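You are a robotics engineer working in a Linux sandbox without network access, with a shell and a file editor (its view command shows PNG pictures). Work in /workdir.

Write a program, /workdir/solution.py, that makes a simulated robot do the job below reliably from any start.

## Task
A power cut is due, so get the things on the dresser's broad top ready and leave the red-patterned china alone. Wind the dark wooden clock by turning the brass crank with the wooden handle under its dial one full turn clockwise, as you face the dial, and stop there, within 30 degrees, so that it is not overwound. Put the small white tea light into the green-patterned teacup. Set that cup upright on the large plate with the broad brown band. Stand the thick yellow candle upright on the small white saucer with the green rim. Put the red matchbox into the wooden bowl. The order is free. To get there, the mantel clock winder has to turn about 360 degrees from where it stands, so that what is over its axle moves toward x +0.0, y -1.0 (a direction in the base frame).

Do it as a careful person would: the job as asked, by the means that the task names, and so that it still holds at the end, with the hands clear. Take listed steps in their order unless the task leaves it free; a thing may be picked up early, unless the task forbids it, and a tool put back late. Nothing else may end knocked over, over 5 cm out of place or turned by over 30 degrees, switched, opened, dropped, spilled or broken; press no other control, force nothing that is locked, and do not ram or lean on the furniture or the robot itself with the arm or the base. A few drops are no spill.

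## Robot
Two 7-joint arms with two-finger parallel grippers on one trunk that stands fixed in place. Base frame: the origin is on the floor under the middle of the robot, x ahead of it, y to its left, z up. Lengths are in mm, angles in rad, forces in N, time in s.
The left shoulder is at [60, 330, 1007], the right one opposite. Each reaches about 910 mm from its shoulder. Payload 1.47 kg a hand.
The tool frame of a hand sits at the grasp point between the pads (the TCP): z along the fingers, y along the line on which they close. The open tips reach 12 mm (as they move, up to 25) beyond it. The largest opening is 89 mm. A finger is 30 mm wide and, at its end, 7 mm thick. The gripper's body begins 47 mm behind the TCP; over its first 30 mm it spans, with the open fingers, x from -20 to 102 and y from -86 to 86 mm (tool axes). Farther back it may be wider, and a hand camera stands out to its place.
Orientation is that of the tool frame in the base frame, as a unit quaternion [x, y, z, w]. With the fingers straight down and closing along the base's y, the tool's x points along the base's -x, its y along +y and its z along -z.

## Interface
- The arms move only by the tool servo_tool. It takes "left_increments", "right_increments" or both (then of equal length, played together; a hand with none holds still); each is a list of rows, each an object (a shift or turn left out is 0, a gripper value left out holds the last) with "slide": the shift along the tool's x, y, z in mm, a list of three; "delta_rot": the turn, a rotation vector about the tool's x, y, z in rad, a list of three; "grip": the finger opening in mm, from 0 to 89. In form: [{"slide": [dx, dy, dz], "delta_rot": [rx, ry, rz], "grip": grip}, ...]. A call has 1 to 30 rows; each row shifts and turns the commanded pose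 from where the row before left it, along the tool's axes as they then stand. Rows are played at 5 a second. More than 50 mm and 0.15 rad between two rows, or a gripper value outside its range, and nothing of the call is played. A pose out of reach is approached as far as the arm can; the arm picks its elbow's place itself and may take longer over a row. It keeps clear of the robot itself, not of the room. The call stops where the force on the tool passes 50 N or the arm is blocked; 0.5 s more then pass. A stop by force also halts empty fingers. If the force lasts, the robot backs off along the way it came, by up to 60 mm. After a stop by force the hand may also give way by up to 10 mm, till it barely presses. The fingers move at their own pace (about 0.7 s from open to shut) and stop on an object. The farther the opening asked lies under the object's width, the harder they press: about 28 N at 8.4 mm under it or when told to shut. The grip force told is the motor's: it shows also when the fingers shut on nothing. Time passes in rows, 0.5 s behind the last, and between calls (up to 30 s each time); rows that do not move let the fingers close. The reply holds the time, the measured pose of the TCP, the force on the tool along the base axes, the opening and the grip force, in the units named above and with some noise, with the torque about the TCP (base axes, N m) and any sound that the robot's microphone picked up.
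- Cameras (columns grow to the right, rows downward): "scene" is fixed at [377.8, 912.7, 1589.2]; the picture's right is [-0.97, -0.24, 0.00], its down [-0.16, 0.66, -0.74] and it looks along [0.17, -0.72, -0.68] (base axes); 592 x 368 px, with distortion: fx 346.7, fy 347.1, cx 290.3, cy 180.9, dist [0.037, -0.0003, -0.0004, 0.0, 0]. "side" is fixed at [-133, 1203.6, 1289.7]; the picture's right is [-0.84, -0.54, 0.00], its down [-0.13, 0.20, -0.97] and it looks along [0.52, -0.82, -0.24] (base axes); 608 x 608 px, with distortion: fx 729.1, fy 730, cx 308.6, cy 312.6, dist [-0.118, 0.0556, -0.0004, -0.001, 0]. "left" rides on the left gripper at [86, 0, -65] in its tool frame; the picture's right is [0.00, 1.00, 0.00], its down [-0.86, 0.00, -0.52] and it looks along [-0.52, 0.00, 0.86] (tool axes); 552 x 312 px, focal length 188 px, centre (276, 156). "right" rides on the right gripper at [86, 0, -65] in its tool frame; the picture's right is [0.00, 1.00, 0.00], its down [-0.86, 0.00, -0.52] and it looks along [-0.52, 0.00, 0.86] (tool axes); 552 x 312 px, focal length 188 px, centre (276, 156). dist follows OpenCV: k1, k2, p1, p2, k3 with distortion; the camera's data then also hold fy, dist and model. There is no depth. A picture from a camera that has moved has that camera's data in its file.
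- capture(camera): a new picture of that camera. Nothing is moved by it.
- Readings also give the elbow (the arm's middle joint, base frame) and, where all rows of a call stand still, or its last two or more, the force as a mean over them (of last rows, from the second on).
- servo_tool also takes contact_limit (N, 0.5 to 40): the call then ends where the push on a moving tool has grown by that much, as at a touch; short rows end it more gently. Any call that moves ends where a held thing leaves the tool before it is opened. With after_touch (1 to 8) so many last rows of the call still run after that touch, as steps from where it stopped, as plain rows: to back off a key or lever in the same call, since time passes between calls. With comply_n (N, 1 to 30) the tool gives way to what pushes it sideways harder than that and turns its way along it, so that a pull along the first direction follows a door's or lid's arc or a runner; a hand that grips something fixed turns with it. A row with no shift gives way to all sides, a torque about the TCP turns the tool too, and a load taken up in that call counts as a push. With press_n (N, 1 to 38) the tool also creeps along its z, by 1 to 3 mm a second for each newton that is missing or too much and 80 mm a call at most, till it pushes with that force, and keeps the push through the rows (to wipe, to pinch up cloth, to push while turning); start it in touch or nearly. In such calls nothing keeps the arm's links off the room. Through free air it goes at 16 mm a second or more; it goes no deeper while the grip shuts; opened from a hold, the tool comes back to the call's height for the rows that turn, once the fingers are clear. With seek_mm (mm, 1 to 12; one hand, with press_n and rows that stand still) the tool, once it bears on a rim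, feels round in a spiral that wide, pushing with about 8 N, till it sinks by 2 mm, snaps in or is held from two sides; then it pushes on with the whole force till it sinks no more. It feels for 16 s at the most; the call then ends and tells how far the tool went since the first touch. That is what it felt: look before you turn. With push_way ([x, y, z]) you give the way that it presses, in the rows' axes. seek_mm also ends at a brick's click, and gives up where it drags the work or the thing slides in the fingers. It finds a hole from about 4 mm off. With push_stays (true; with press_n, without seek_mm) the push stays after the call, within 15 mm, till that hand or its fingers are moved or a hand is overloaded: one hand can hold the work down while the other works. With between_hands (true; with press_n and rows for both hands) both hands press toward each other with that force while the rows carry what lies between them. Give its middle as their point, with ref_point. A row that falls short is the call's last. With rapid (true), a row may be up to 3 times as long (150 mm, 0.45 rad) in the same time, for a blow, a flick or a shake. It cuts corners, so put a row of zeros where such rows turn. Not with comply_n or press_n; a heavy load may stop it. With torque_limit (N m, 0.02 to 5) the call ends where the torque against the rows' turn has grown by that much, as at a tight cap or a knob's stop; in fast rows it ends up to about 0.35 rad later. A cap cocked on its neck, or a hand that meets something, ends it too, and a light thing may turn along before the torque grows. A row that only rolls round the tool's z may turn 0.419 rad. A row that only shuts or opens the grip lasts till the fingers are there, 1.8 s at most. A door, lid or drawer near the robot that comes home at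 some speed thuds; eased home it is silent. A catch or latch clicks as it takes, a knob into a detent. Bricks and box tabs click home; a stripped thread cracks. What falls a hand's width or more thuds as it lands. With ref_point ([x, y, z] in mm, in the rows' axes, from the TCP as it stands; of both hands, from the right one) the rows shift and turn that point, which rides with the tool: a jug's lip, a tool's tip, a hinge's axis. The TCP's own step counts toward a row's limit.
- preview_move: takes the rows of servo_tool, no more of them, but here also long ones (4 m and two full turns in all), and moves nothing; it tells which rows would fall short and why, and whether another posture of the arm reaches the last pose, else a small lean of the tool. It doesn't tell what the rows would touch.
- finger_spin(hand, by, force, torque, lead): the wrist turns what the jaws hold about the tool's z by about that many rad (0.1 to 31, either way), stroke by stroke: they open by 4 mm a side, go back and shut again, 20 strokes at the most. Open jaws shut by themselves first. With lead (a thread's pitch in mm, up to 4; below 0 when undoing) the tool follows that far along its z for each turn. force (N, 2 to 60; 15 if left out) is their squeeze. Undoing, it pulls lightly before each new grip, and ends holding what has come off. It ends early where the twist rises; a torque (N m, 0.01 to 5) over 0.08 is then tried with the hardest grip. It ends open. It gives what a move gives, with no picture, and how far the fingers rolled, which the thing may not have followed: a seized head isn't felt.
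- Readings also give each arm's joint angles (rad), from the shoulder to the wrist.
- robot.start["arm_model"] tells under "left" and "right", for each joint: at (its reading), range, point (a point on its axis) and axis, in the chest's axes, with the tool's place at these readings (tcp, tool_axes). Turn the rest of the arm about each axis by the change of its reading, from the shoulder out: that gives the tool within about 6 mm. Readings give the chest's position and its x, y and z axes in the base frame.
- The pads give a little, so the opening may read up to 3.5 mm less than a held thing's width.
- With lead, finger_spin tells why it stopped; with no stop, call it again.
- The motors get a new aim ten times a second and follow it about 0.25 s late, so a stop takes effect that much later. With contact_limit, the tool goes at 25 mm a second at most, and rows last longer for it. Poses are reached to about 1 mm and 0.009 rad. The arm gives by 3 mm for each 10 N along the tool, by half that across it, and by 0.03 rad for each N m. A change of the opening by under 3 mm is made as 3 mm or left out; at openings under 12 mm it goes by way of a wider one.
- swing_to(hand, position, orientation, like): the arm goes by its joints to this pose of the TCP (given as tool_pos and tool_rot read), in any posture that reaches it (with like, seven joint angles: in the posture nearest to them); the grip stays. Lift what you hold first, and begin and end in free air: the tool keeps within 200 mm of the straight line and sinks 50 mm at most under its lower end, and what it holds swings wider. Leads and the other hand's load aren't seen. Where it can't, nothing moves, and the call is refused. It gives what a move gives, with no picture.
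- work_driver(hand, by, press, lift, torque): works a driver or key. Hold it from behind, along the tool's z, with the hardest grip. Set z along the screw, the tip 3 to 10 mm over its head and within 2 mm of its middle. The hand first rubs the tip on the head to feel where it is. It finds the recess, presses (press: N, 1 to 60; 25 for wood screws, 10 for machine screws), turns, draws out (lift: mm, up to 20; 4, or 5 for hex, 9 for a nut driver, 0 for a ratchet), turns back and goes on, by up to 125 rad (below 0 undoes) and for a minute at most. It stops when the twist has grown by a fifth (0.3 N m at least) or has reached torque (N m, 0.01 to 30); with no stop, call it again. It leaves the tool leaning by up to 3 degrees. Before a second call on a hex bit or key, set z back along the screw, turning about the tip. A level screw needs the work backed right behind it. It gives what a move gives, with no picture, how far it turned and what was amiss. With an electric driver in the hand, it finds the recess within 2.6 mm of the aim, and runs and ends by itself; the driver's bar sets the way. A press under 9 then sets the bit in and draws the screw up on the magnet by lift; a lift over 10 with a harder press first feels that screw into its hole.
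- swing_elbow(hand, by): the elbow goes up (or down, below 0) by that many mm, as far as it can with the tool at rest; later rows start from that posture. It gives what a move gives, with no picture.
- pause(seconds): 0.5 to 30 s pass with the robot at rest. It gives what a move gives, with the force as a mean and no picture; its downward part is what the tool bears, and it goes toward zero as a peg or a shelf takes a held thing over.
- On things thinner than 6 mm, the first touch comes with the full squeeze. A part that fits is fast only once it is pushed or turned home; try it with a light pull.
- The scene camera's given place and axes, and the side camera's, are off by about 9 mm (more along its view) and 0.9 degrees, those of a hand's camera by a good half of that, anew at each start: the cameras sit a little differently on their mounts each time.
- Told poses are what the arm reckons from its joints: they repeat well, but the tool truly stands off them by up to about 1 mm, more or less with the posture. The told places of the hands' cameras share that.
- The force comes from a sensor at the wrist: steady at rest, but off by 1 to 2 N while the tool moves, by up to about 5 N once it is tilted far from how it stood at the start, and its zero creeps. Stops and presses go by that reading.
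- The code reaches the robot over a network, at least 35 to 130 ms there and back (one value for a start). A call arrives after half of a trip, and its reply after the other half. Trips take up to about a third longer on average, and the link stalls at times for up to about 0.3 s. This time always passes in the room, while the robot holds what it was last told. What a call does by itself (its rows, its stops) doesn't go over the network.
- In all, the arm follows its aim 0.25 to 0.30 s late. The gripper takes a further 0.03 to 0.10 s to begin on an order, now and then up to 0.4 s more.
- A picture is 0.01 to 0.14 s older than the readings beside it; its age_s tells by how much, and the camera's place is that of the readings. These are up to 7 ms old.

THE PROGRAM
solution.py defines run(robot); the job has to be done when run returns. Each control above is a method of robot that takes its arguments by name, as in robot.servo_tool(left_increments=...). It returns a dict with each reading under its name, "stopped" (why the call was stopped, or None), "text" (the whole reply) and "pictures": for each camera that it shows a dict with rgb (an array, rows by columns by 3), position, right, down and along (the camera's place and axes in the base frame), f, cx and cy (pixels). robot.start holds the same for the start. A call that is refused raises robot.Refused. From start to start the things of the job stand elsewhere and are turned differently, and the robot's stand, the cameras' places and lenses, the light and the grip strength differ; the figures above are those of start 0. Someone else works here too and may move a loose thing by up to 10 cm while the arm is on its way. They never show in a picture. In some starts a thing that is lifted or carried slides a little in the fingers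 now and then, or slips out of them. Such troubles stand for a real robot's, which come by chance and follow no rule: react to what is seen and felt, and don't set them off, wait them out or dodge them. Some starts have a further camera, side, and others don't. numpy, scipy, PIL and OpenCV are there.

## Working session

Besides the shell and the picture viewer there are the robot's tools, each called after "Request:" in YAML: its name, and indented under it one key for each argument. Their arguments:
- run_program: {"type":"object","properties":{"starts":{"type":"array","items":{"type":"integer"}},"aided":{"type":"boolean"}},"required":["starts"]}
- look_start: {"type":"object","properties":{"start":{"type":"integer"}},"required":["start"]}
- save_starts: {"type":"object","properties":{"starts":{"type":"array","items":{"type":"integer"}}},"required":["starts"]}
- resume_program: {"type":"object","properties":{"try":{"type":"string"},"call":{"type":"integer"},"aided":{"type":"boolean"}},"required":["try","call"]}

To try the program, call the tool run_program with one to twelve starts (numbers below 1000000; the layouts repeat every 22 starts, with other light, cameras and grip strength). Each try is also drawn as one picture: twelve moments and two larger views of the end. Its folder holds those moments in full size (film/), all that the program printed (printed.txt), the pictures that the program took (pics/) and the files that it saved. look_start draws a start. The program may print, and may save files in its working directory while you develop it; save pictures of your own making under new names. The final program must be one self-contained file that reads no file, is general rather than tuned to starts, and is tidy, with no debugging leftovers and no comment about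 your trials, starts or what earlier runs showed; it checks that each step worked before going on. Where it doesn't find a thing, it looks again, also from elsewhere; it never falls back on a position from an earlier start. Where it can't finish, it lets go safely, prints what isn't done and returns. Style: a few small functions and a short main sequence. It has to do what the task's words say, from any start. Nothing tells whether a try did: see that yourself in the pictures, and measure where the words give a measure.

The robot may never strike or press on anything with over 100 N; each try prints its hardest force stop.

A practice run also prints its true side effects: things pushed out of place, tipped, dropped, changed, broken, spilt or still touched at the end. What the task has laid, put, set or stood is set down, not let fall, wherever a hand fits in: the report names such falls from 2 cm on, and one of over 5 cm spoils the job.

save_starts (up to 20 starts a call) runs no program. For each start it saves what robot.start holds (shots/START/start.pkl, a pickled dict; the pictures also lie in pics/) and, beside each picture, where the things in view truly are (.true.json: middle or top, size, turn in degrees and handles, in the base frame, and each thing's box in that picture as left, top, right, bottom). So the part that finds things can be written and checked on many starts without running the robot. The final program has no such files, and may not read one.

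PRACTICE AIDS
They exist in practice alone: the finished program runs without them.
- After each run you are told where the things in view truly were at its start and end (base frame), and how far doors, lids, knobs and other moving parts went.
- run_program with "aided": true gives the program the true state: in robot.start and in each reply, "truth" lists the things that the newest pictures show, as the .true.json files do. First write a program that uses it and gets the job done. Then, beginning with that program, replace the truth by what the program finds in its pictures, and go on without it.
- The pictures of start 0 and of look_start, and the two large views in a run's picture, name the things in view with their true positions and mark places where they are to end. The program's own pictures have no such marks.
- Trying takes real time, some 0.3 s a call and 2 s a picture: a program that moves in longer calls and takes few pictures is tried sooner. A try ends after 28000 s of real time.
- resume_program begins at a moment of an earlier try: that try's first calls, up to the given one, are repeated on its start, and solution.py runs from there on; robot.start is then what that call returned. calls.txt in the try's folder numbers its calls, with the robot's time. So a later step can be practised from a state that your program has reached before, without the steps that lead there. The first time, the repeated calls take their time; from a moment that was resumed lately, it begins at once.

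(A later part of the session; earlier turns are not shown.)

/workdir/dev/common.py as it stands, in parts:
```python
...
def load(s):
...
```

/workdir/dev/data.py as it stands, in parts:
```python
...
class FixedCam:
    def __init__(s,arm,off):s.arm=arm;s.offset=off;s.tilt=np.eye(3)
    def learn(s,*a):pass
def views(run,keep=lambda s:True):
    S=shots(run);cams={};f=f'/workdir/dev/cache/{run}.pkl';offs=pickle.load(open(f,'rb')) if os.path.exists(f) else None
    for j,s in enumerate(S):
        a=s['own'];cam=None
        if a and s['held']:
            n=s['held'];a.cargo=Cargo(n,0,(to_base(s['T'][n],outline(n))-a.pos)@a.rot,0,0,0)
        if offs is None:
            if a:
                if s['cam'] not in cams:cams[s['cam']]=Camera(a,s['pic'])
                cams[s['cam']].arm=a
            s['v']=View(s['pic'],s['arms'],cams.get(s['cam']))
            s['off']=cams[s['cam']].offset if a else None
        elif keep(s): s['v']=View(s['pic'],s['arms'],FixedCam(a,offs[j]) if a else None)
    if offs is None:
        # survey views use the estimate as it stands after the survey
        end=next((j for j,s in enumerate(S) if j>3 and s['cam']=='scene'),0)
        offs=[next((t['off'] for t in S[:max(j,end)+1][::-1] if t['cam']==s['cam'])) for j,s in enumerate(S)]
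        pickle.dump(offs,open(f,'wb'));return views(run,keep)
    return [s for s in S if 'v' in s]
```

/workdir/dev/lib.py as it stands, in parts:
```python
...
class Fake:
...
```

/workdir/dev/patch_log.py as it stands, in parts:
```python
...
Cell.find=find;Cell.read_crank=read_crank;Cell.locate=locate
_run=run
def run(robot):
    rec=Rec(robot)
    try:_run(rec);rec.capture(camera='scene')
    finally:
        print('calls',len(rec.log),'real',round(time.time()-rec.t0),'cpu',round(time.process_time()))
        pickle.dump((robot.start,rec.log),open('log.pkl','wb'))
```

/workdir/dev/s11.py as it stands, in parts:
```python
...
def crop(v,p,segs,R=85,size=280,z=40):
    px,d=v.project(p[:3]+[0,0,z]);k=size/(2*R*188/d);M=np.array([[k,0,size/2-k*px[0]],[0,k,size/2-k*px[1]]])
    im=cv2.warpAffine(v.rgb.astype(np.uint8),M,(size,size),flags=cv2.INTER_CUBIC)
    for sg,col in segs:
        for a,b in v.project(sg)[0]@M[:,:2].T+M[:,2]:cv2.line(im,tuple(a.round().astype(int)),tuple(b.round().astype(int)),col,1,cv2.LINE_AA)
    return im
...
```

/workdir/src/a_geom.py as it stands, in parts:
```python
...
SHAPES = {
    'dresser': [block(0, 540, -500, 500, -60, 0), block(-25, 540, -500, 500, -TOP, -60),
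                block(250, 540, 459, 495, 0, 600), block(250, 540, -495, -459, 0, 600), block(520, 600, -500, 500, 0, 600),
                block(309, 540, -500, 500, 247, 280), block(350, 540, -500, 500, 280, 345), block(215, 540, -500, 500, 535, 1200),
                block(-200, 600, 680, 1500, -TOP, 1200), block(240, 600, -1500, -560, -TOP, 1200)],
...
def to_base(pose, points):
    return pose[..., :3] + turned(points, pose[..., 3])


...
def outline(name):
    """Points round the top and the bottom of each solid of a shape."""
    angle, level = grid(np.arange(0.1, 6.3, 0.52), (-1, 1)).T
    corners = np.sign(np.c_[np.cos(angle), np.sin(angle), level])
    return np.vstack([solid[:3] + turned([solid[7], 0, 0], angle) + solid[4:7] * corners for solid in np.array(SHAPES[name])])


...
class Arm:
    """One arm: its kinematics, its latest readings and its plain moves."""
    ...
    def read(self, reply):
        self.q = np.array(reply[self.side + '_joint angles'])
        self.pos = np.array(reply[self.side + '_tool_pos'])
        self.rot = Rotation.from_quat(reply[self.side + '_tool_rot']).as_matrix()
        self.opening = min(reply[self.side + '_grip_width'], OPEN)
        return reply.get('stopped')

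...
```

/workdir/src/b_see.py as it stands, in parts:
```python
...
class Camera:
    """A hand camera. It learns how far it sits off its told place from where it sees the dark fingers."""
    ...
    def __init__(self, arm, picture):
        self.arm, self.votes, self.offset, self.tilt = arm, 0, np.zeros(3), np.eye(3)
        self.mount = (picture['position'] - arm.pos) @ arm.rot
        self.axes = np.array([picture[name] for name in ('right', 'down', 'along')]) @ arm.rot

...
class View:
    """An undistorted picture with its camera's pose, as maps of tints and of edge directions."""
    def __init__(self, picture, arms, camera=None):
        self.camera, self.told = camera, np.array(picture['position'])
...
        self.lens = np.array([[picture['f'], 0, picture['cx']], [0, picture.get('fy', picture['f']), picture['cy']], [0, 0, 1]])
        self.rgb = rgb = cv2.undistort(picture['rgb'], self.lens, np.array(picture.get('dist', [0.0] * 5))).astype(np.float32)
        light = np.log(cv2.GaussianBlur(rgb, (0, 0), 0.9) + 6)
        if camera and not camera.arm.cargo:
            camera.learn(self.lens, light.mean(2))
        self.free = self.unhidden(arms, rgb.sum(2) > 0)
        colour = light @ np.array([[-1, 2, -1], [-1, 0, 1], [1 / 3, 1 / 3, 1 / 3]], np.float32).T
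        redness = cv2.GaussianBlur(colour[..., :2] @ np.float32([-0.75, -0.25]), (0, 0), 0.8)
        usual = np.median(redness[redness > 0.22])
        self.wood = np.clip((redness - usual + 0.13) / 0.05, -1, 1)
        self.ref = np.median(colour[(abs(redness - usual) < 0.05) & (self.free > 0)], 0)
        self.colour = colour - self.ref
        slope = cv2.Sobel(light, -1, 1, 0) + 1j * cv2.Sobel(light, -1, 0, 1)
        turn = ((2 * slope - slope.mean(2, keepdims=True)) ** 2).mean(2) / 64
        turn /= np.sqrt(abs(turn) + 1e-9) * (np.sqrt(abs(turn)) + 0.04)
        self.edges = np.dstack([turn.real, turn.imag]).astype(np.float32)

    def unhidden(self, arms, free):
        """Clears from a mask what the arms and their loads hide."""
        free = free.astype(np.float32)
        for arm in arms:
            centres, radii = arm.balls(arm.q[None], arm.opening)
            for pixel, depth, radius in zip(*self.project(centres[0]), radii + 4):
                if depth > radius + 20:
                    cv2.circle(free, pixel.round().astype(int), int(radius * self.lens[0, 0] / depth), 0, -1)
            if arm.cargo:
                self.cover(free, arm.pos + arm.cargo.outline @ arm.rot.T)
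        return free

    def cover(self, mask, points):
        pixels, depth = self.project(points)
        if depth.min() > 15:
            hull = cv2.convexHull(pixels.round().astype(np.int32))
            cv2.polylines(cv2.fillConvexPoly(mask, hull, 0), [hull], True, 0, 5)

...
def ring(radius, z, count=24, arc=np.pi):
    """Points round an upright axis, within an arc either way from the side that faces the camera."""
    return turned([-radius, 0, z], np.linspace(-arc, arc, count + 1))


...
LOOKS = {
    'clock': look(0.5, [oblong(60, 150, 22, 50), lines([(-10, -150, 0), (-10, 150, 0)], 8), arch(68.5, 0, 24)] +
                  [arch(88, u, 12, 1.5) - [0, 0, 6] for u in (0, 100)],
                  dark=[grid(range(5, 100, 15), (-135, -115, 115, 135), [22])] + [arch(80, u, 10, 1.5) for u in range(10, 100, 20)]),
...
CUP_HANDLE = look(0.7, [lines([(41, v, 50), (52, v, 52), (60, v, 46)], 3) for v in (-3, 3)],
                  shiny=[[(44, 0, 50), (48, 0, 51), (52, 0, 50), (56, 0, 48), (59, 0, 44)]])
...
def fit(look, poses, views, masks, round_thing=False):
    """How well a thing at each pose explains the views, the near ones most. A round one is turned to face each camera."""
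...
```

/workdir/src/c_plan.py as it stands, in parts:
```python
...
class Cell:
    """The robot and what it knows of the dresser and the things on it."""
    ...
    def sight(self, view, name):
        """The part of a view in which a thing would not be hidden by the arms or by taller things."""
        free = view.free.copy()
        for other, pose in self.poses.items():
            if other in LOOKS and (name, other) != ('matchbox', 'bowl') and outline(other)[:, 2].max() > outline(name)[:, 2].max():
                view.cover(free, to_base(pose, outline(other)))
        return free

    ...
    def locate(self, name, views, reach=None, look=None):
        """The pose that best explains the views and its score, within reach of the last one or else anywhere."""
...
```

```bash
cd /workdir; python - <<'E'
s=open('src/b_see.py').read()
a=s.index("        self.ref = ");b=s.index("        slope = cv2.Sobel")
s=s[:a]+'''        woods = camera.woods if camera else []
        woods.append(np.median(colour[(abs(redness - usual) < 0.05) & (self.free > 0)], 0))
        self.colour = colour - np.median(woods[:7], 0)
'''+s[b:]
s=s.replace("self.arm, self.votes, self.offset, self.tilt = arm, 0, np.zeros(3), np.eye(3)","self.arm, self.woods, self.votes, self.offset, self.tilt = arm, [], 0, np.zeros(3), np.eye(3)")
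open('src/b_see.py','w').write(s)
s=open('src/c_plan.py').read()
a=s.index("        for other, pose in self.poses.items():\n            if other in LOOKS");b=s.index("        return free\n\n    def hidden")
s=s[:a]+'''        for other in set(self.poses) & set(LOOKS) - {'bowl' if name == 'matchbox' else name}:
            for part in outline(other).reshape(len(SHAPES[other]), -1, 3):
                if outline(other)[:, 2].max() > outline(name)[:, 2].max():
                    view.cover(free, to_base(self.poses[other], part))
'''+s[b:]
open('src/c_plan.py','w').write(s)
s=open('dev/data.py').read()
s=s.replace("    def __init__(s,arm,off):s.arm=arm;s.offset=off;s.tilt=np.eye(3)","    def __init__(s,arm,off,woods):s.arm=arm;s.offset=off;s.tilt=np.eye(3);s.woods=list(woods)")
s=s.replace("FixedCam(a,offs[j])","FixedCam(a,*offs[j])").replace("s['off']=cams[s['cam']].offset if a else None","s['off']=(cams[s['cam']].offset,list(cams[s['cam']].woods)) if a else None")
s=s.replace("end=next((j for j,s in enumerate(S) if j>3 and s['cam']=='scene'),0)","end=[j for j,s in enumerate(S) if s['i']>0][3]")
open('dev/data.py','w').write(s)
s=open('dev/patch_log.py').read()
s=s.replace("        pickle.dump((robot.start,rec.log)","        pickle.dump({k:c.tilt for k,c in CELL[0].cameras.items()},open('tilt.pkl','wb'))\n        pickle.dump((robot.start,rec.log)")
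s=s.replace("_run=run","CELL=[];_init=Cell.__init__\ndef init(self,r):\n    CELL.append(self);_init(self,r)\nCell.__init__=init\n_run=run")
open('dev/patch_log.py','w').write(s)
E
rm dev/cache/*; cd dev; cat > s14.py <<'E'
from s2 import *
for n in list(range(24))+[44]:
    st=pickle.load(open(f'/workdir/shots/{n}/start.pkl','rb'));rob=Fake(st);A=[Arm(rob,'left'),Arm(rob,'right')];o=[]
    for a in A:
        c=Camera(a,st['pictures'][a.side]);c.learn=lambda *a:0;v=View(st['pictures'][a.side],A,c);o.append((c.woods[0].round(2).tolist(),round((v.wood>0).mean(),2)))
    print(n,*[[round(x,2) for x in w]+[f] for w,f in o],end=' ;' if n%2==0 else '\n')
out=[]
run='011_start27';S=views(run,lambda s:s['own'] and 0<s['i']<16);V=[s['v'] for s in S];T=S[-1]['T']
c=Cell.__new__(Cell);c.poses={k:p for k,p in T.items() if k!='crank'};c.poses['dresser']=T['clock'];p=c.locate('cup',V,25)[0];p[3]=T['cup'][3]
M=[c.sight(v,'cup') for v in V]
for v,m in zip(V,M):v.cover(m,p[:3]+ring(38,56))
t=np.arange(-np.pi,np.pi,.04);sc=fit(CUP_HANDLE,p+np.outer(t,[0,0,0,1]),V,M);print(run,sc[abs(t)<.15].max().round(2),sc.max().round(2),np.degrees(t[sc.argmax()]).round())
exec(open('s11.py').read().split('out=[]')[1].split('for run')[0])
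for v in V:out.append(crop(v,p,[(to_base(p,CUP_HANDLE.segments),(0,255,255)),(to_base(p+[0,0,0,2.1],CUP_HANDLE.segments),(255,0,255))]))
cv2.imwrite('/tmp/a.png',np.hstack(out)[...,::-1])
E
python s14.py | sed 's/np.float64//g'
```

```text
0 [-0.11, -0.82, 4.27, (0.35)] [-0.11, -0.9, 4.17, (0.34)] ;1 [-0.09, -0.82, 4.21, (0.42)] [-0.13, -0.83, 4.27, (0.33)]
2 [-0.06, -0.95, 4.21, (0.33)] [-0.09, -0.84, 4.09, (0.38)] ;3 [-0.1, -0.87, 4.11, (0.35)] [-0.08, -0.84, 4.07, (0.37)]
4 [-0.08, -0.74, 4.32, (0.31)] [-0.13, -0.92, 4.23, (0.32)] ;5 [-0.08, -0.82, 4.3, (0.43)] [-0.13, -0.85, 4.2, (0.46)]
6 [-0.04, -0.87, 4.07, (0.19)] [-0.09, -0.82, 4.19, (0.26)] ;7 [-0.1, -0.81, 4.13, (0.45)] [-0.12, -0.87, 4.17, (0.54)]
8 [-0.11, -0.94, 4.22, (0.3)] [-0.12, -0.74, 4.13, (0.34)] ;9 [-0.11, -0.8, 4.21, (0.36)] [-0.11, -0.82, 4.13, (0.35)]
10 [-0.08, -1.04, 4.28, (0.32)] [-0.14, -0.88, 4.35, (0.37)] ;11 [-0.11, -0.74, 4.29, (0.39)] [-0.1, -0.84, 4.42, (0.41)]
12 [-0.09, -0.79, 4.24, (0.36)] [-0.07, -0.8, 4.0, (0.34)] ;13 [-0.12, -0.81, 4.33, (0.44)] [-0.08, -0.87, 4.22, (0.38)]
14 [-0.09, -0.84, 4.31, (0.34)] [-0.1, -0.78, 4.26, (0.38)] ;15 [-0.1, -0.83, 4.15, (0.26)] [-0.11, -0.86, 4.24, (0.36)]
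16 [-0.09, -0.79, 4.35, (0.37)] [-0.07, -0.77, 4.18, (0.33)] ;17 [-0.05, -0.95, 4.16, (0.33)] [-0.1, -0.8, 3.98, (0.54)]
18 [-0.03, -0.89, 4.29, (0.32)] [-0.1, -0.83, 4.2, (0.61)] ;19 [-0.04, -0.89, 4.0, (0.33)] [-0.09, -0.83, 4.09, (0.43)]
20 [-0.03, -0.86, 4.14, (0.32)] [-0.08, -0.8, 4.2, (0.37)] ;21 [-0.07, -1.04, 4.17, (0.29)] [-0.1, -0.81, 4.2, (0.49)]
22 [-0.08, -0.78, 4.18, (0.35)] [-0.1, -0.81, 4.24, (0.34)] ;23 [-0.12, -0.84, 4.23, (0.45)] [-0.11, -0.88, 4.32, (0.43)]
44 [-0.08, -0.91, 4.27, (0.31)] [-0.07, -0.81, 4.2, (0.34)] ;011_start27 0.62 0.83 120.0
```

```bash
cd /workdir; wc -l src/*.py; cat src/a_geom.py src/b_see.py
```

```text
  242 src/a_geom.py
  233 src/b_see.py
  309 src/c_plan.py
  282 src/d_task.py
 1066 total
"""Gets the things on the dresser ready for a power cut.

The program knows the shapes of the things but not where they stand. It finds them in its pictures, plans each
move clear of the furniture and the china, and checks each step by sight or touch. Lengths are in mm, angles in
rad. A pose is (x, y, z, yaw) in the base frame; u, v and z are a thing's own forward, left and up.
"""
from collections import namedtuple
from contextlib import contextmanager, suppress
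from itertools import islice

import cv2
import numpy as np
from scipy.optimize import least_squares
from scipy.spatial.transform import Rotation

TOP = 900.0
UP = np.array([0.0, 0.0, 1.0])
OPEN = 89.0
CRANK, HANDLE, AXLE = 30, 12.5, 74
RANDOM = np.random.default_rng(0)


class Setback(Exception):
    """A step did not go as planned."""


@contextmanager
def reported(subject):
    """Prints a setback and carries on."""
    try:
        yield
    except Setback as setback:
        print(f'{subject}: {setback}')


# ---------------------------------------------------------------- shapes

def block(u0, u1, v0, v1, z0, z1):
    return [(u0 + u1) / 2, (v0 + v1) / 2, (z0 + z1) / 2, 0, (u1 - u0) / 2, (v1 - v0) / 2, (z1 - z0) / 2, 0, -1e4]


def drum(radius, z0, z1, hole=-1e4):
    return [0, 0, (z0 + z1) / 2, 0, 0, 0, (z1 - z0) / 2, radius, hole]


DRESSER = [block(6, 540, -500, 500, -25, 0), block(26, 535, -480, 480, -TOP, -25), block(260, 535, -485, 485, 0, 1000)]
STAND = [block(-150, 150, -460, 460, 0, 740), block(-150, -90, -30, 30, 0, 1500), block(-200, -40, -100, 100, 1430, 1700)]
SHAPES = {
    'dresser': [block(0, 540, -500, 500, -60, 0), block(-25, 540, -500, 500, -TOP, -60),
                block(250, 540, 459, 495, 0, 600), block(250, 540, -495, -459, 0, 600), block(520, 600, -500, 500, 0, 600),
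                block(309, 540, -500, 500, 247, 280), block(350, 540, -500, 500, 280, 345), block(215, 540, -500, 500, 535, 1200),
                block(-200, 600, 680, 1500, -TOP, 1200), block(240, 600, -1500, -560, -TOP, 1200)],
    'clock': [block(-17, 113, -153, 153, 0, 22), block(-2, 102, -92, 92, 0, 246)],
    'crank': [block(-100, 0, -44, 44, 30, 118)],
    'vase': [drum(40, 0, 182)],
    'plate': [drum(105, 0, 17)],
    'saucer': [drum(56, 0, 11)],
    'bowl': [drum(78, 25, 48, 68), drum(74, 0, 25, 55)],
    'cup': [drum(38, 0, 57, 35), block(30, 64, -7, 7, 12, 56)],
    'candle': [drum(30, 0, 98)],
    'matchbox': [block(-30, 30, -19, 19, 0, 16)],
    'tea light': [drum(19, 0, 22)],
    'clutter': [block(-90, 540, -500, 500, 0, 246)],
}


def unit(vectors):
    return np.asarray(vectors, float) / np.linalg.norm(vectors, axis=-1, keepdims=True)


def wrap(angle):
    return (angle + np.pi) % (2 * np.pi) - np.pi


def grid(*ranges):
    """Every combination of the values, one to a row."""
    return np.stack(np.meshgrid(*ranges, indexing='ij'), -1).reshape(-1, len(ranges)).astype(float)


def turned(points, yaw):
    u, v, z = np.moveaxis(np.asarray(points, float), -1, 0)
    return np.stack(np.broadcast_arrays(u * np.cos(yaw) - v * np.sin(yaw), u * np.sin(yaw) + v * np.cos(yaw), z), -1)


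def to_base(pose, points):
    return pose[..., :3] + turned(points, pose[..., 3])


def to_own(pose, points):
    return turned(points - pose[..., :3], -pose[..., 3])


def placed(shape, pose):
    """The solids of a shape that stands at a pose."""
    solids = np.array(shape, float)
    solids[:, :3], solids[:, 3] = to_base(pose, solids[:, :3]), pose[3]
    return solids


def outline(name):
    """Points round the top and the bottom of each solid of a shape."""
    angle, level = grid(np.arange(0.1, 6.3, 0.52), (-1, 1)).T
    corners = np.sign(np.c_[np.cos(angle), np.sin(angle), level])
    return np.vstack([solid[:3] + turned([solid[7], 0, 0], angle) + solid[4:7] * corners for solid in np.array(SHAPES[name])])


def distances(points, solids):
    """The signed distance of each point from each solid."""
    def beyond(a, b):
        return np.sqrt(np.maximum(a, 0) ** 2 + np.maximum(b, 0) ** 2) + np.minimum(np.maximum(a, b), 0)
    x, y, z, yaw, half_u, half_v, half_z, radius, hole = solids.T.astype(np.float32)
    px, py, pz = np.moveaxis(points.astype(np.float32), -1, 0)[..., None]
    dx, dy = px - x, py - y
    flat = beyond(abs(dx * np.cos(yaw) + dy * np.sin(yaw)) - half_u, abs(dy * np.cos(yaw) - dx * np.sin(yaw)) - half_v)
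    return beyond(np.maximum(flat - radius, hole - flat), abs(pz - z) - half_z)


# ---------------------------------------------------------------- arms

def facing(heading, tilt):
    """Tool axes with the fingers tilted from straight down toward a heading and the camera on top."""
    return Rotation.from_euler('ZYZ', np.c_[heading, np.pi - tilt, np.full(np.shape(tilt), np.pi)]).as_matrix()


def fingertip(opening):
    """How far the fingertips reach beyond the TCP."""
    return np.sqrt(55 ** 2 - (opening / 2 - 9) ** 2) - 30


# Balls that fill the hand: x, y, z and radius in the tool frame, and how y and z follow the opening and the tips.
FINGER = [(10.5, 3.5, -4, 5), (10.5, 4, -15, 5.5), (9.5, 5.5, -27, 7), (7, 10, -43, 10.5), (6, 24, -60, 12)]
HAND_SIDE = [(sign * x, y, z, r, 0.5, 1) for x, y, z, r in FINGER for sign in (-1, 1)] + [
    (0, 42, -66, 21, 0.25, 0), (0, 28, -70, 26, 0, 0), (0, 20, -110, 35, 0, 0)]
HAND = np.vstack([HAND_SIDE, np.multiply(HAND_SIDE, [1, -1, 1, 1, -1, 1]), [
    (0, 0, -68, 23, 0, 0), (0, 0, -150, 45, 0, 0), (0, 0, -200, 47, 0, 0), (0, 0, -250, 52, 0, 0),
    (-48, 0, -105, 30, 0, 0), (92, 0, -77, 24, 0, 0), (58, 0, -104, 15, 0, 0)]])


def hand_balls(pos, rot, opening):
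    """The centres of the hand's balls for each row of tool poses."""
    opening = np.reshape(opening, (-1, 1, 1))
    centres = HAND[:, :3] + opening * HAND[:, 4:5] * [0, 1, 0] + fingertip(opening) * HAND[:, 5:] * UP
    return pos[:, None] + centres @ rot.transpose(0, 2, 1)


class Arm:
    """One arm: its kinematics, its latest readings and its plain moves."""
    LOW = np.array([-2.9, -1.3, -2.0, 0.75, -2.7, -1.3, -2.8])
    HIGH = np.array([2.9, 1.75, 2.0, 2.7, 2.7, 2.5, 2.8])

    def __init__(self, robot, side):
        self.robot, self.side, self.cargo = robot, side, None
        model, chest = robot.start['arm_model'][side], np.array(robot.start['chest position'])
        self.zero, self.points, self.axes = np.array(model['at']), model['point'] + chest, unit(model['axis'])
        self.tcp, self.tool = model['tcp'] + chest, Rotation.from_matrix(np.transpose(model['tool_axes'])).as_matrix()
        self.shoulder, self.sense = self.points[0], np.sign(self.axes[0, 2])
        self.read(robot.start)

    def read(self, reply):
        self.q = np.array(reply[self.side + '_joint angles'])
        self.pos = np.array(reply[self.side + '_tool_pos'])
        self.rot = Rotation.from_quat(reply[self.side + '_tool_rot']).as_matrix()
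        self.opening = min(reply[self.side + '_grip_width'], OPEN)
        return reply.get('stopped')

    def chain(self, q):
        """Joint points, joint axes, TCP and tool axes for each row of joint angles."""
        rot, shift, points, axes = np.tile(np.eye(3), (len(q), 1, 1)), 0, [], []
        for point, axis, angle in zip(self.points, self.axes, (q - self.zero).T):
            points.append(rot @ point + shift)
            axes.append(rot @ axis)
            rot = rot @ Rotation.from_rotvec(np.outer(angle, axis)).as_matrix()
            shift = points[-1] - rot @ point
        return np.stack(points, 1), np.stack(axes, 1), rot @ self.tcp + shift, rot @ self.tool

    def solve(self, pos, rot, q=None):
        """Joint angles for each tool pose, by least change from q or an elbow-up posture, and which of them reach."""
        if q is None:
            wrist = pos - 247 * rot[:, :, 2] - self.shoulder
            q = np.tile([0, 0.3, 0, 1.4, 0, 0.9, 0], (len(pos), 1))
            q[:, 0] = self.sense * np.arctan2(wrist[:, 1], wrist[:, 0])
        for _ in range(24):
            points, axes, now, now_rot = self.chain(q)
            error = np.c_[(pos - now) / 300, Rotation.from_matrix(rot @ now_rot.transpose(0, 2, 1)).as_rotvec()]
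            motion = np.concatenate([np.cross(axes, now[:, None] - points) / 300, axes], 2)
            step = (motion @ np.linalg.solve(motion.transpose(0, 2, 1) @ motion + 1e-3 * np.eye(6), error[..., None]))[..., 0]
            q = np.clip(q + step / np.maximum(1, abs(step).max(1, keepdims=True) / 0.35), self.LOW, self.HIGH)
        return q, abs(error).max(1) < 0.002

    def balls(self, q, opening):
        """Centres and radii of balls that fill the arm from above the shoulder to the fingertips."""
        points, axes, pos, rot = self.chain(q)
        upper, elbow, wrist = points[:, 2], points[:, 3], points[:, 4]
        forearm = axes[:, 4] * np.sum((elbow - wrist) * axes[:, 4], 1, keepdims=True)
        links = [(0.3 * self.shoulder + 0.7 * upper, 75), (elbow, 90), (wrist + 0.8 * forearm, 75), (wrist + 0.55 * forearm, 62)]
        links += [(wrist + back * forearm + out * axes[:, 5], 54) for back in (0, 0.27) for out in (-42, 42)]
        centres = np.concatenate([np.stack([centre for centre, _ in links], 1), hand_balls(pos, rot, opening)], 1)
        return centres, np.r_[[r for _, r in links], HAND[:, 3]]

    def gaps(self, q, opening, solids):
        """For each row of joint angles, the arm's gap to each solid."""
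        centres, radii = self.balls(q, opening)
        return (distances(centres, solids) - radii[:, None].astype(np.float32)).min(1)

    def solids(self, q):
        """The arm as an obstacle to the other one."""
        centres, radii = self.balls(q[None], OPEN)
        return np.vstack([placed([drum(r, -r, r)], np.r_[c, 0]) for c, r in zip(centres[0], radii) if r > 17])

    def swing(self, q):
        _, _, pos, rot = self.chain(q[None])
        try:
            reply = self.robot.swing_to(hand=self.side, position=pos[0].tolist(), like=q.tolist(),
                                        orientation=Rotation.from_matrix(rot[0]).as_quat().tolist())
        except self.robot.Refused as refusal:
            raise Setback(f'the {self.side} arm refused a move: {refusal}')
        if self.read(reply):
            raise Setback(f'the {self.side} arm was stopped: {reply["stopped"]}')

    def slide(self, *positions, step=20, **options):
        """Moves the TCP in straight lines through the positions; returns why it was stopped, if it was."""
        rows = []
        for start, end in zip((self.pos,) + positions, positions):
            count = int(np.linalg.norm(end - start) // step) + 1
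            rows += [{'slide': ((end - start) @ self.rot / count).tolist()}] * count
        for first in range(0, len(rows), 30):
            stopped = self.read(self.robot.servo_tool(**{self.side + '_increments': rows[first:first + 30]}, **options))
            if stopped:
                return stopped
        if np.linalg.norm(self.pos - positions[-1]) > 6:
            raise Setback(f'the {self.side} hand fell short')

    def grip(self, opening):
        if abs(opening - self.opening) > 1:
            self.read(self.robot.servo_tool(**{self.side + '_increments': [{'grip': float(np.clip(opening, 0, OPEN))}]}))

    def holds(self):
        return self.opening > self.cargo.hold[1] - 8

    def cargo_pose(self):
        ahead = self.rot @ self.cargo.ahead
        return np.r_[self.pos + self.rot @ self.cargo.foot, np.arctan2(ahead[1], ahead[0])]


# ---------------------------------------------------------------- seeing

def sample(image, pixels):
    """The image's values at a table of pixels; zero outside it."""
    parts = np.array_split(np.ascontiguousarray(pixels.clip(-9, 9999), np.float32), len(pixels) // 30000 + 1)
    return np.concatenate([cv2.remap(image, part, None, cv2.INTER_LINEAR) for part in parts])


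def lines(corners, count):
    """Short segments along a chain of corners, so many to each side."""
    points = np.linspace(np.array(corners)[:-1], np.array(corners)[1:], count + 1, axis=1)
    return np.stack([points[:, :-1], points[:, 1:]], 2).reshape(-1, 2, 3)


class Camera:
    """A hand camera. It learns how far it sits off its told place from where it sees the dark fingers."""
    FINGER = [(15, 7.6, -12), (15, 7.6, -1.2), (15, 0.8, -1.2), (-15, 0.8, -1.2), (-15, 0.6, -28)]
    OFFSETS = grid(np.arange(-15, 16), np.arange(-15, 16), np.arange(-22, 23))
    PIVOT = np.array([0, 35, 92])

    def __init__(self, arm, picture):
        self.arm, self.woods, self.votes, self.offset, self.tilt = arm, [], 0, np.zeros(3), np.eye(3)
        self.mount = (picture['position'] - arm.pos) @ arm.rot
        self.axes = np.array([picture[name] for name in ('right', 'down', 'along')]) @ arm.rot

    def learn(self, lens, brightness):
        outline = lines(self.FINGER, 4) + [0, self.arm.opening / 2, fingertip(self.arm.opening)]
        segments = np.vstack([outline, outline[:, ::-1] * [1, -1, 1]])
        seen = ((segments - self.mount) @ self.axes.T - self.OFFSETS[:, None, None]) @ lens.T
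        start, end = np.moveaxis(seen[..., :2] / seen[..., 2:], 2, 0)
        middle, across = (start + end) / 2, 1.2 * unit(end - start)[..., ::-1] * [-1, 1]
        self.votes = self.votes + np.tanh(sample(brightness, middle + across) - sample(brightness, middle - across)).mean(1)
        self.offset = self.OFFSETS[self.votes.argmax()]


class View:
    """An undistorted picture with its camera's pose, as maps of tints and of edge directions."""

    def __init__(self, picture, arms, camera=None):
        self.camera, self.told = camera, np.array(picture['position'])
        self.told_axes = np.array([picture[name] for name in ('right', 'down', 'along')])
        self.lens = np.array([[picture['f'], 0, picture['cx']], [0, picture.get('fy', picture['f']), picture['cy']], [0, 0, 1]])
        self.rgb = rgb = cv2.undistort(picture['rgb'], self.lens, np.array(picture.get('dist', [0.0] * 5))).astype(np.float32)
        light = np.log(cv2.GaussianBlur(rgb, (0, 0), 0.9) + 6)
        if camera and not camera.arm.cargo:
            camera.learn(self.lens, light.mean(2))
        self.free = self.unhidden(arms, rgb.sum(2) > 0)
        colour = light @ np.array([[-1, 2, -1], [-1, 0, 1], [1 / 3, 1 / 3, 1 / 3]], np.float32).T
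        redness = cv2.GaussianBlur(colour[..., :2] @ np.float32([-0.75, -0.25]), (0, 0), 0.8)
        usual = np.median(redness[redness > 0.22])
        self.wood = np.clip((redness - usual + 0.13) / 0.05, -1, 1)
        woods = camera.woods if camera else []
        woods.append(np.median(colour[(abs(redness - usual) < 0.05) & (self.free > 0)], 0))
        self.colour = colour - np.median(woods[:7], 0)
        slope = cv2.Sobel(light, -1, 1, 0) + 1j * cv2.Sobel(light, -1, 0, 1)
        turn = ((2 * slope - slope.mean(2, keepdims=True)) ** 2).mean(2) / 64
        turn /= np.sqrt(abs(turn) + 1e-9) * (np.sqrt(abs(turn)) + 0.04)
        self.edges = np.dstack([turn.real, turn.imag]).astype(np.float32)

    def unhidden(self, arms, free):
        """Clears from a mask what the arms and their loads hide."""
        free = free.astype(np.float32)
        for arm in arms:
            centres, radii = arm.balls(arm.q[None], arm.opening)
            for pixel, depth, radius in zip(*self.project(centres[0]), radii + 4):
                if depth > radius + 20:
                    cv2.circle(free, pixel.round().astype(int), int(radius * self.lens[0, 0] / depth), 0, -1)
            if arm.cargo:
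                self.cover(free, arm.pos + arm.cargo.outline @ arm.rot.T)
        return free

    def cover(self, mask, points):
        pixels, depth = self.project(points)
        if depth.min() > 15:
            hull = cv2.convexHull(pixels.round().astype(np.int32))
            cv2.polylines(cv2.fillConvexPoly(mask, hull, 0), [hull], True, 0, 5)

    @property
    def centre(self):
        if not self.camera:
            return self.told
        return self.told + Camera.PIVOT @ self.told_axes + (self.camera.offset - Camera.PIVOT) @ self.axes

    @property
    def axes(self):
        return self.camera.tilt @ self.told_axes if self.camera else self.told_axes

    def project(self, points):
        seen = (points - self.centre) @ (self.lens @ self.axes).T
        return seen[..., :2] / np.maximum(seen[..., 2:], 1e-3), seen[..., 2]

    def rays(self, pixels):
        return np.c_[pixels, np.ones(len(pixels))] @ np.linalg.inv(self.lens @ self.axes).T

    def match(self, segments, spots, bounds, free):
        """Scores rows of segments and spots, up to 1 each for lying along edges and for their colours, and the share in sight."""
        start, end = np.moveaxis(self.project(segments)[0], 2, 0)
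        (x, y), middle, pixels = np.moveaxis(unit(end - start + 1e-6), -1, 0), (start + end) / 2, self.project(spots)[0]
        edges, colour = sample(self.edges, middle), sample(self.colour, pixels)
        along = edges[..., 0] * (y * y - x * x) - 2 * edges[..., 1] * x * y
        alike = (np.minimum(colour - bounds[:, 0], bounds[:, 1] - colour).min(2) / 0.05).clip(-1, 1)
        seen, shown = sample(free, middle), sample(free, pixels)
        return (along * seen).mean(1) / (seen.mean(1) + 0.15) + (alike * shown).mean(1) / (shown.mean(1) + 0.02), seen.mean(1)


def climb(score, start, steps, rounds):
    """The best values near start and their score, by a grid search that narrows."""
    steps = np.array(steps, float)
    pattern = grid(*[(0, -1, 1, -2, 2) if step else (0,) for step in steps])
    for _ in range(rounds):
        tries = start + pattern * steps
        scores = score(tries)
        start, steps = tries[scores.argmax()], steps / 2
    return start, scores.max()


def ring(radius, z, count=24, arc=np.pi):
    """Points round an upright axis, within an arc either way from the side that faces the camera."""
    return turned([-radius, 0, z], np.linspace(-arc, arc, count + 1))


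def oblong(half_u, half_v, z, u=0):
    return lines([(u + a * half_u, b * half_v, z) for a, b in ((1, 1), (1, -1), (-1, -1), (-1, 1), (1, 1))], 5)


def arch(radius, u, count=16, arc=np.pi):
    """Points round the axis of the clock's dial, within an arc either way from the top."""
    return ring(radius, 0, count, arc)[:, ::-1] * [1, 1, -1] + [u, 0, 162]


def look(least, edges, **spots):
    """How a thing looks: segments along its edges, points with the bounds of their colours, and the score that finds it."""
    segments = np.vstack([lines(edge, 1) if np.ndim(edge) == 2 else edge for edge in edges])
    bounds = np.repeat([COLOURS[colour] for colour in spots], [len(np.vstack(points)) for points in spots.values()], 0)
    return Look(segments, np.vstack(sum(spots.values(), [])), bounds.astype(np.float32), least)


# Bounds of yellowness, paleness and brightness, each as a log ratio to that of the dresser's wood.
COLOURS = {
    'white': [(-0.05, 0.38, -0.8), (0.29, 9, 9)], 'not_green': [(-9, -9, -9), (0.29, 9, 9)], 'dull': [(-9, -9, -9), (9, 9, 0.5)],
    'tan': [(0.07, -0.25, -0.6), (0.38, 0.55, 9)], 'yellow': [(0.36, -9, -1.2), (9, 0.42, 9)], 'red': [(-9, -9, -0.9), (-0.16, 0.55, 9)],
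    'shiny': [(-0.1, 0.3, 0), (0.27, 9, 9)], 'not_white': [(-9, -9, -9), (9, 0.48, 9)], 'dark': [(-0.5, 0.05, -9), (0.08, 9, 0.1)],
}
Look = namedtuple('Look', 'segments spots bounds least')
LOOKS = {
    'clock': look(0.5, [oblong(60, 150, 22, 50), lines([(-10, -150, 0), (-10, 150, 0)], 8), arch(68.5, 0, 24)] +
                  [arch(88, u, 12, 1.5) - [0, 0, 6] for u in (0, 100)],
                  dark=[grid(range(5, 100, 15), (-135, -115, 115, 135), [22])] + [arch(80, u, 10, 1.5) for u in range(10, 100, 20)]),
    'plate': look(1.0, [ring(105.8, 13.4), ring(99, 12), ring(66.5, 6.7)], white=[ring(25, 7, 5), ring(55, 7, 8)], tan=[ring(80, 10, 12)]),
    'bowl': look(1.3, [ring(75, 47.5, 40), ring(69.5, 12)], dull=[ring(64, 30, 16)]),
    'candle': look(1.0, [ring(28.9, 89)] + [lines([(-4, v, 5), (-4, v, 85)], 6) for v in (-30, 30)], yellow=[ring(22, z, 6) for z in (5, 45, 85)]),
    'cup': look(1.3, [ring(38.6, 56.5, 32)], white=[ring(35.5, 55, 16), ring(18, 15, 6)], not_green=[ring(41.5, 56, 16)]),
    'saucer': look(1.2, [ring(56.3, 7, 32), ring(50, 7, 16)], white=[ring(42, 6, 12)]),
    'matchbox': look(1.0, [oblong(30, 18.5, 16), oblong(24, 11, 16)], red=[oblong(27, 15, 16)[:, 0]], white=[grid((-16, 0, 16), (-7, 7), [16])]),
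    'tea light': look(1.38, [ring(18.6, 14.5, 20)], white=[ring(12, 14, 8)], not_white=[ring(32, 8, 8)]),
    'vase': look(1.25, [lines([(0, v, 10), (0, v, 60)], 4) for v in (-32, 32)], white=[ring(18, z, 4) for z in (15, 45, 75)],
                 not_white=[grid([0], (-48, 48), (10, 30, 50))]),
}
CUP_HANDLE = look(0.7, [lines([(41, v, 50), (52, v, 52), (60, v, 46)], 3) for v in (-3, 3)],
                  shiny=[[(44, 0, 50), (48, 0, 51), (52, 0, 50), (56, 0, 48), (59, 0, 44)]])
CLOCK_FACE = look(1.2, [arch(68.5, 0, 32), lines([(60, -150, 22), (-10, -150, 22), (-10, 150, 22), (60, 150, 22)], 5),
                        lines([(-10, -150, 0), (-10, 150, 0)], 8)], white=[arch(30, 0, 8), arch(55, 0, 12)], dull=[arch(79, 0, 12)])
IN_CUP = look(1.45, [ring(18.6, 19.5, 20)], white=[ring(12, 19, 8)])
YAWS = {'clock': np.arange(-0.5, 0.51, 0.1), 'matchbox': np.arange(0, np.pi, 0.26)}


def fit(look, poses, views, masks, round_thing=False):
    """How well a thing at each pose explains the views, the near ones most. A round one is turned to face each camera."""
    total, weights = 0, 1e-6
    for view, free in zip(views, masks):
        away = poses[:, :3] - view.centre
        faced = np.c_[poses[:, :3], np.arctan2(away[:, 1], away[:, 0])] if round_thing else poses
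        score, seen = view.match(to_base(faced[:, None, None], look.segments), to_base(faced[:, None], look.spots), look.bounds, free)
        weight = seen * (400 / np.linalg.norm(away, axis=1)) ** 3
        total, weights = total + weight * score, weights + weight
    return total / weights


def handle_at(angle, u):
    """A point on the crank handle's axis, in the clock's frame; the angle runs clockwise from the bottom."""
    return np.stack(np.broadcast_arrays(u, CRANK * np.sin(angle), AXLE - CRANK * np.cos(angle)), -1)


def crank_fit(view, clock, angles):
    """How well the crank's wooden handle at each angle explains a view."""
    along, radius = np.linspace(-24, -88, 9), np.array([6, 7, 8.3, 9.5, 10.5, 11.4, 12.1, 12.5, 12.2])
    axis = to_base(clock, handle_at(angles[:, None], along))
    across = unit(np.cross(turned([1, 0, 0], clock[3]), axis - view.centre)) * radius[:, None]
    segments = np.concatenate([np.stack([side[:, :-1], side[:, 1:]], 2) for side in (axis - across, axis + across)], 1)
    spots = np.concatenate([axis + share * across for share in (-0.6, 0, 0.6)], 1)
    return view.match(segments, spots, np.array([COLOURS['tan']]), view.free)[0]


def search(score, poses, steps):
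    """The best pose and its score: the best few of many rough poses, well apart, are each refined."""
    scores = np.concatenate([score(part) for part in np.array_split(poses, len(poses) // 2000 + 1)])
    found = []
    for _ in range(4):
        start = poses[scores.argmax()]
        found.append(climb(score, start, np.divide(steps, 2), 4))
        scores[(abs(poses - start) <= 2.5 * np.array(steps) + [0, 0, 99, 0]).all(1)] = -np.inf
    return max(found, key=lambda each: each[1])


def dresser_score(views, count, band):
    """Scores dresser poses by how well their outline matches the wood in the views, within a band round its edge."""
    origins, rays, wood = [], [], []
    for view in views:
        rows, columns = np.nonzero((abs(cv2.blur(np.sign(view.wood), (band, band))) < 0.99) & (view.free > 0))
        chosen = RANDOM.integers(len(rows), size=count // len(views))
        rays.append(view.rays(np.c_[columns, rows][chosen]))
        origins.append(np.tile(view.centre, (len(chosen), 1)))
        wood.append(view.wood[rows, columns][chosen])
    origins, rays, wood = np.vstack(origins), np.vstack(rays), np.concatenate(wood)

    def hits(poses):
        start, way = to_own(poses[:, None], origins), turned(rays, -poses[:, 3:]) + 1e-9
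        middle = [(np.array(box[:3]) - start) / way for box in DRESSER]
        half = [np.array(box[4:7]) / abs(way) for box in DRESSER]
        return np.any([np.maximum((m - h).max(2), 0) < (m + h).min(2) for m, h in zip(middle, half)], 0)
    return lambda poses: np.concatenate([hits(part) @ wood for part in np.array_split(poses, len(poses) // 300 + 1)])


def find_dresser(views, pose=None):
    if pose is None:
        places = grid(np.arange(350, 800, 75), np.arange(-750, 751, 75), [TOP], np.radians(np.arange(-120, 121, 12)))
        poses = np.c_[turned(places[:, :3], places[:, 3]), places[:, 3]]
        score = dresser_score(views, 900, 301)
        best = poses[np.argsort(-score(poses))[:5]]
        pose, _ = max((climb(score, start, (40, 40, 0, 0.1), 3) for start in best), key=lambda found: found[1])
    return climb(dresser_score(views, 9000, 25), pose, (16, 16, 0, 0.02), 5)[0]
```

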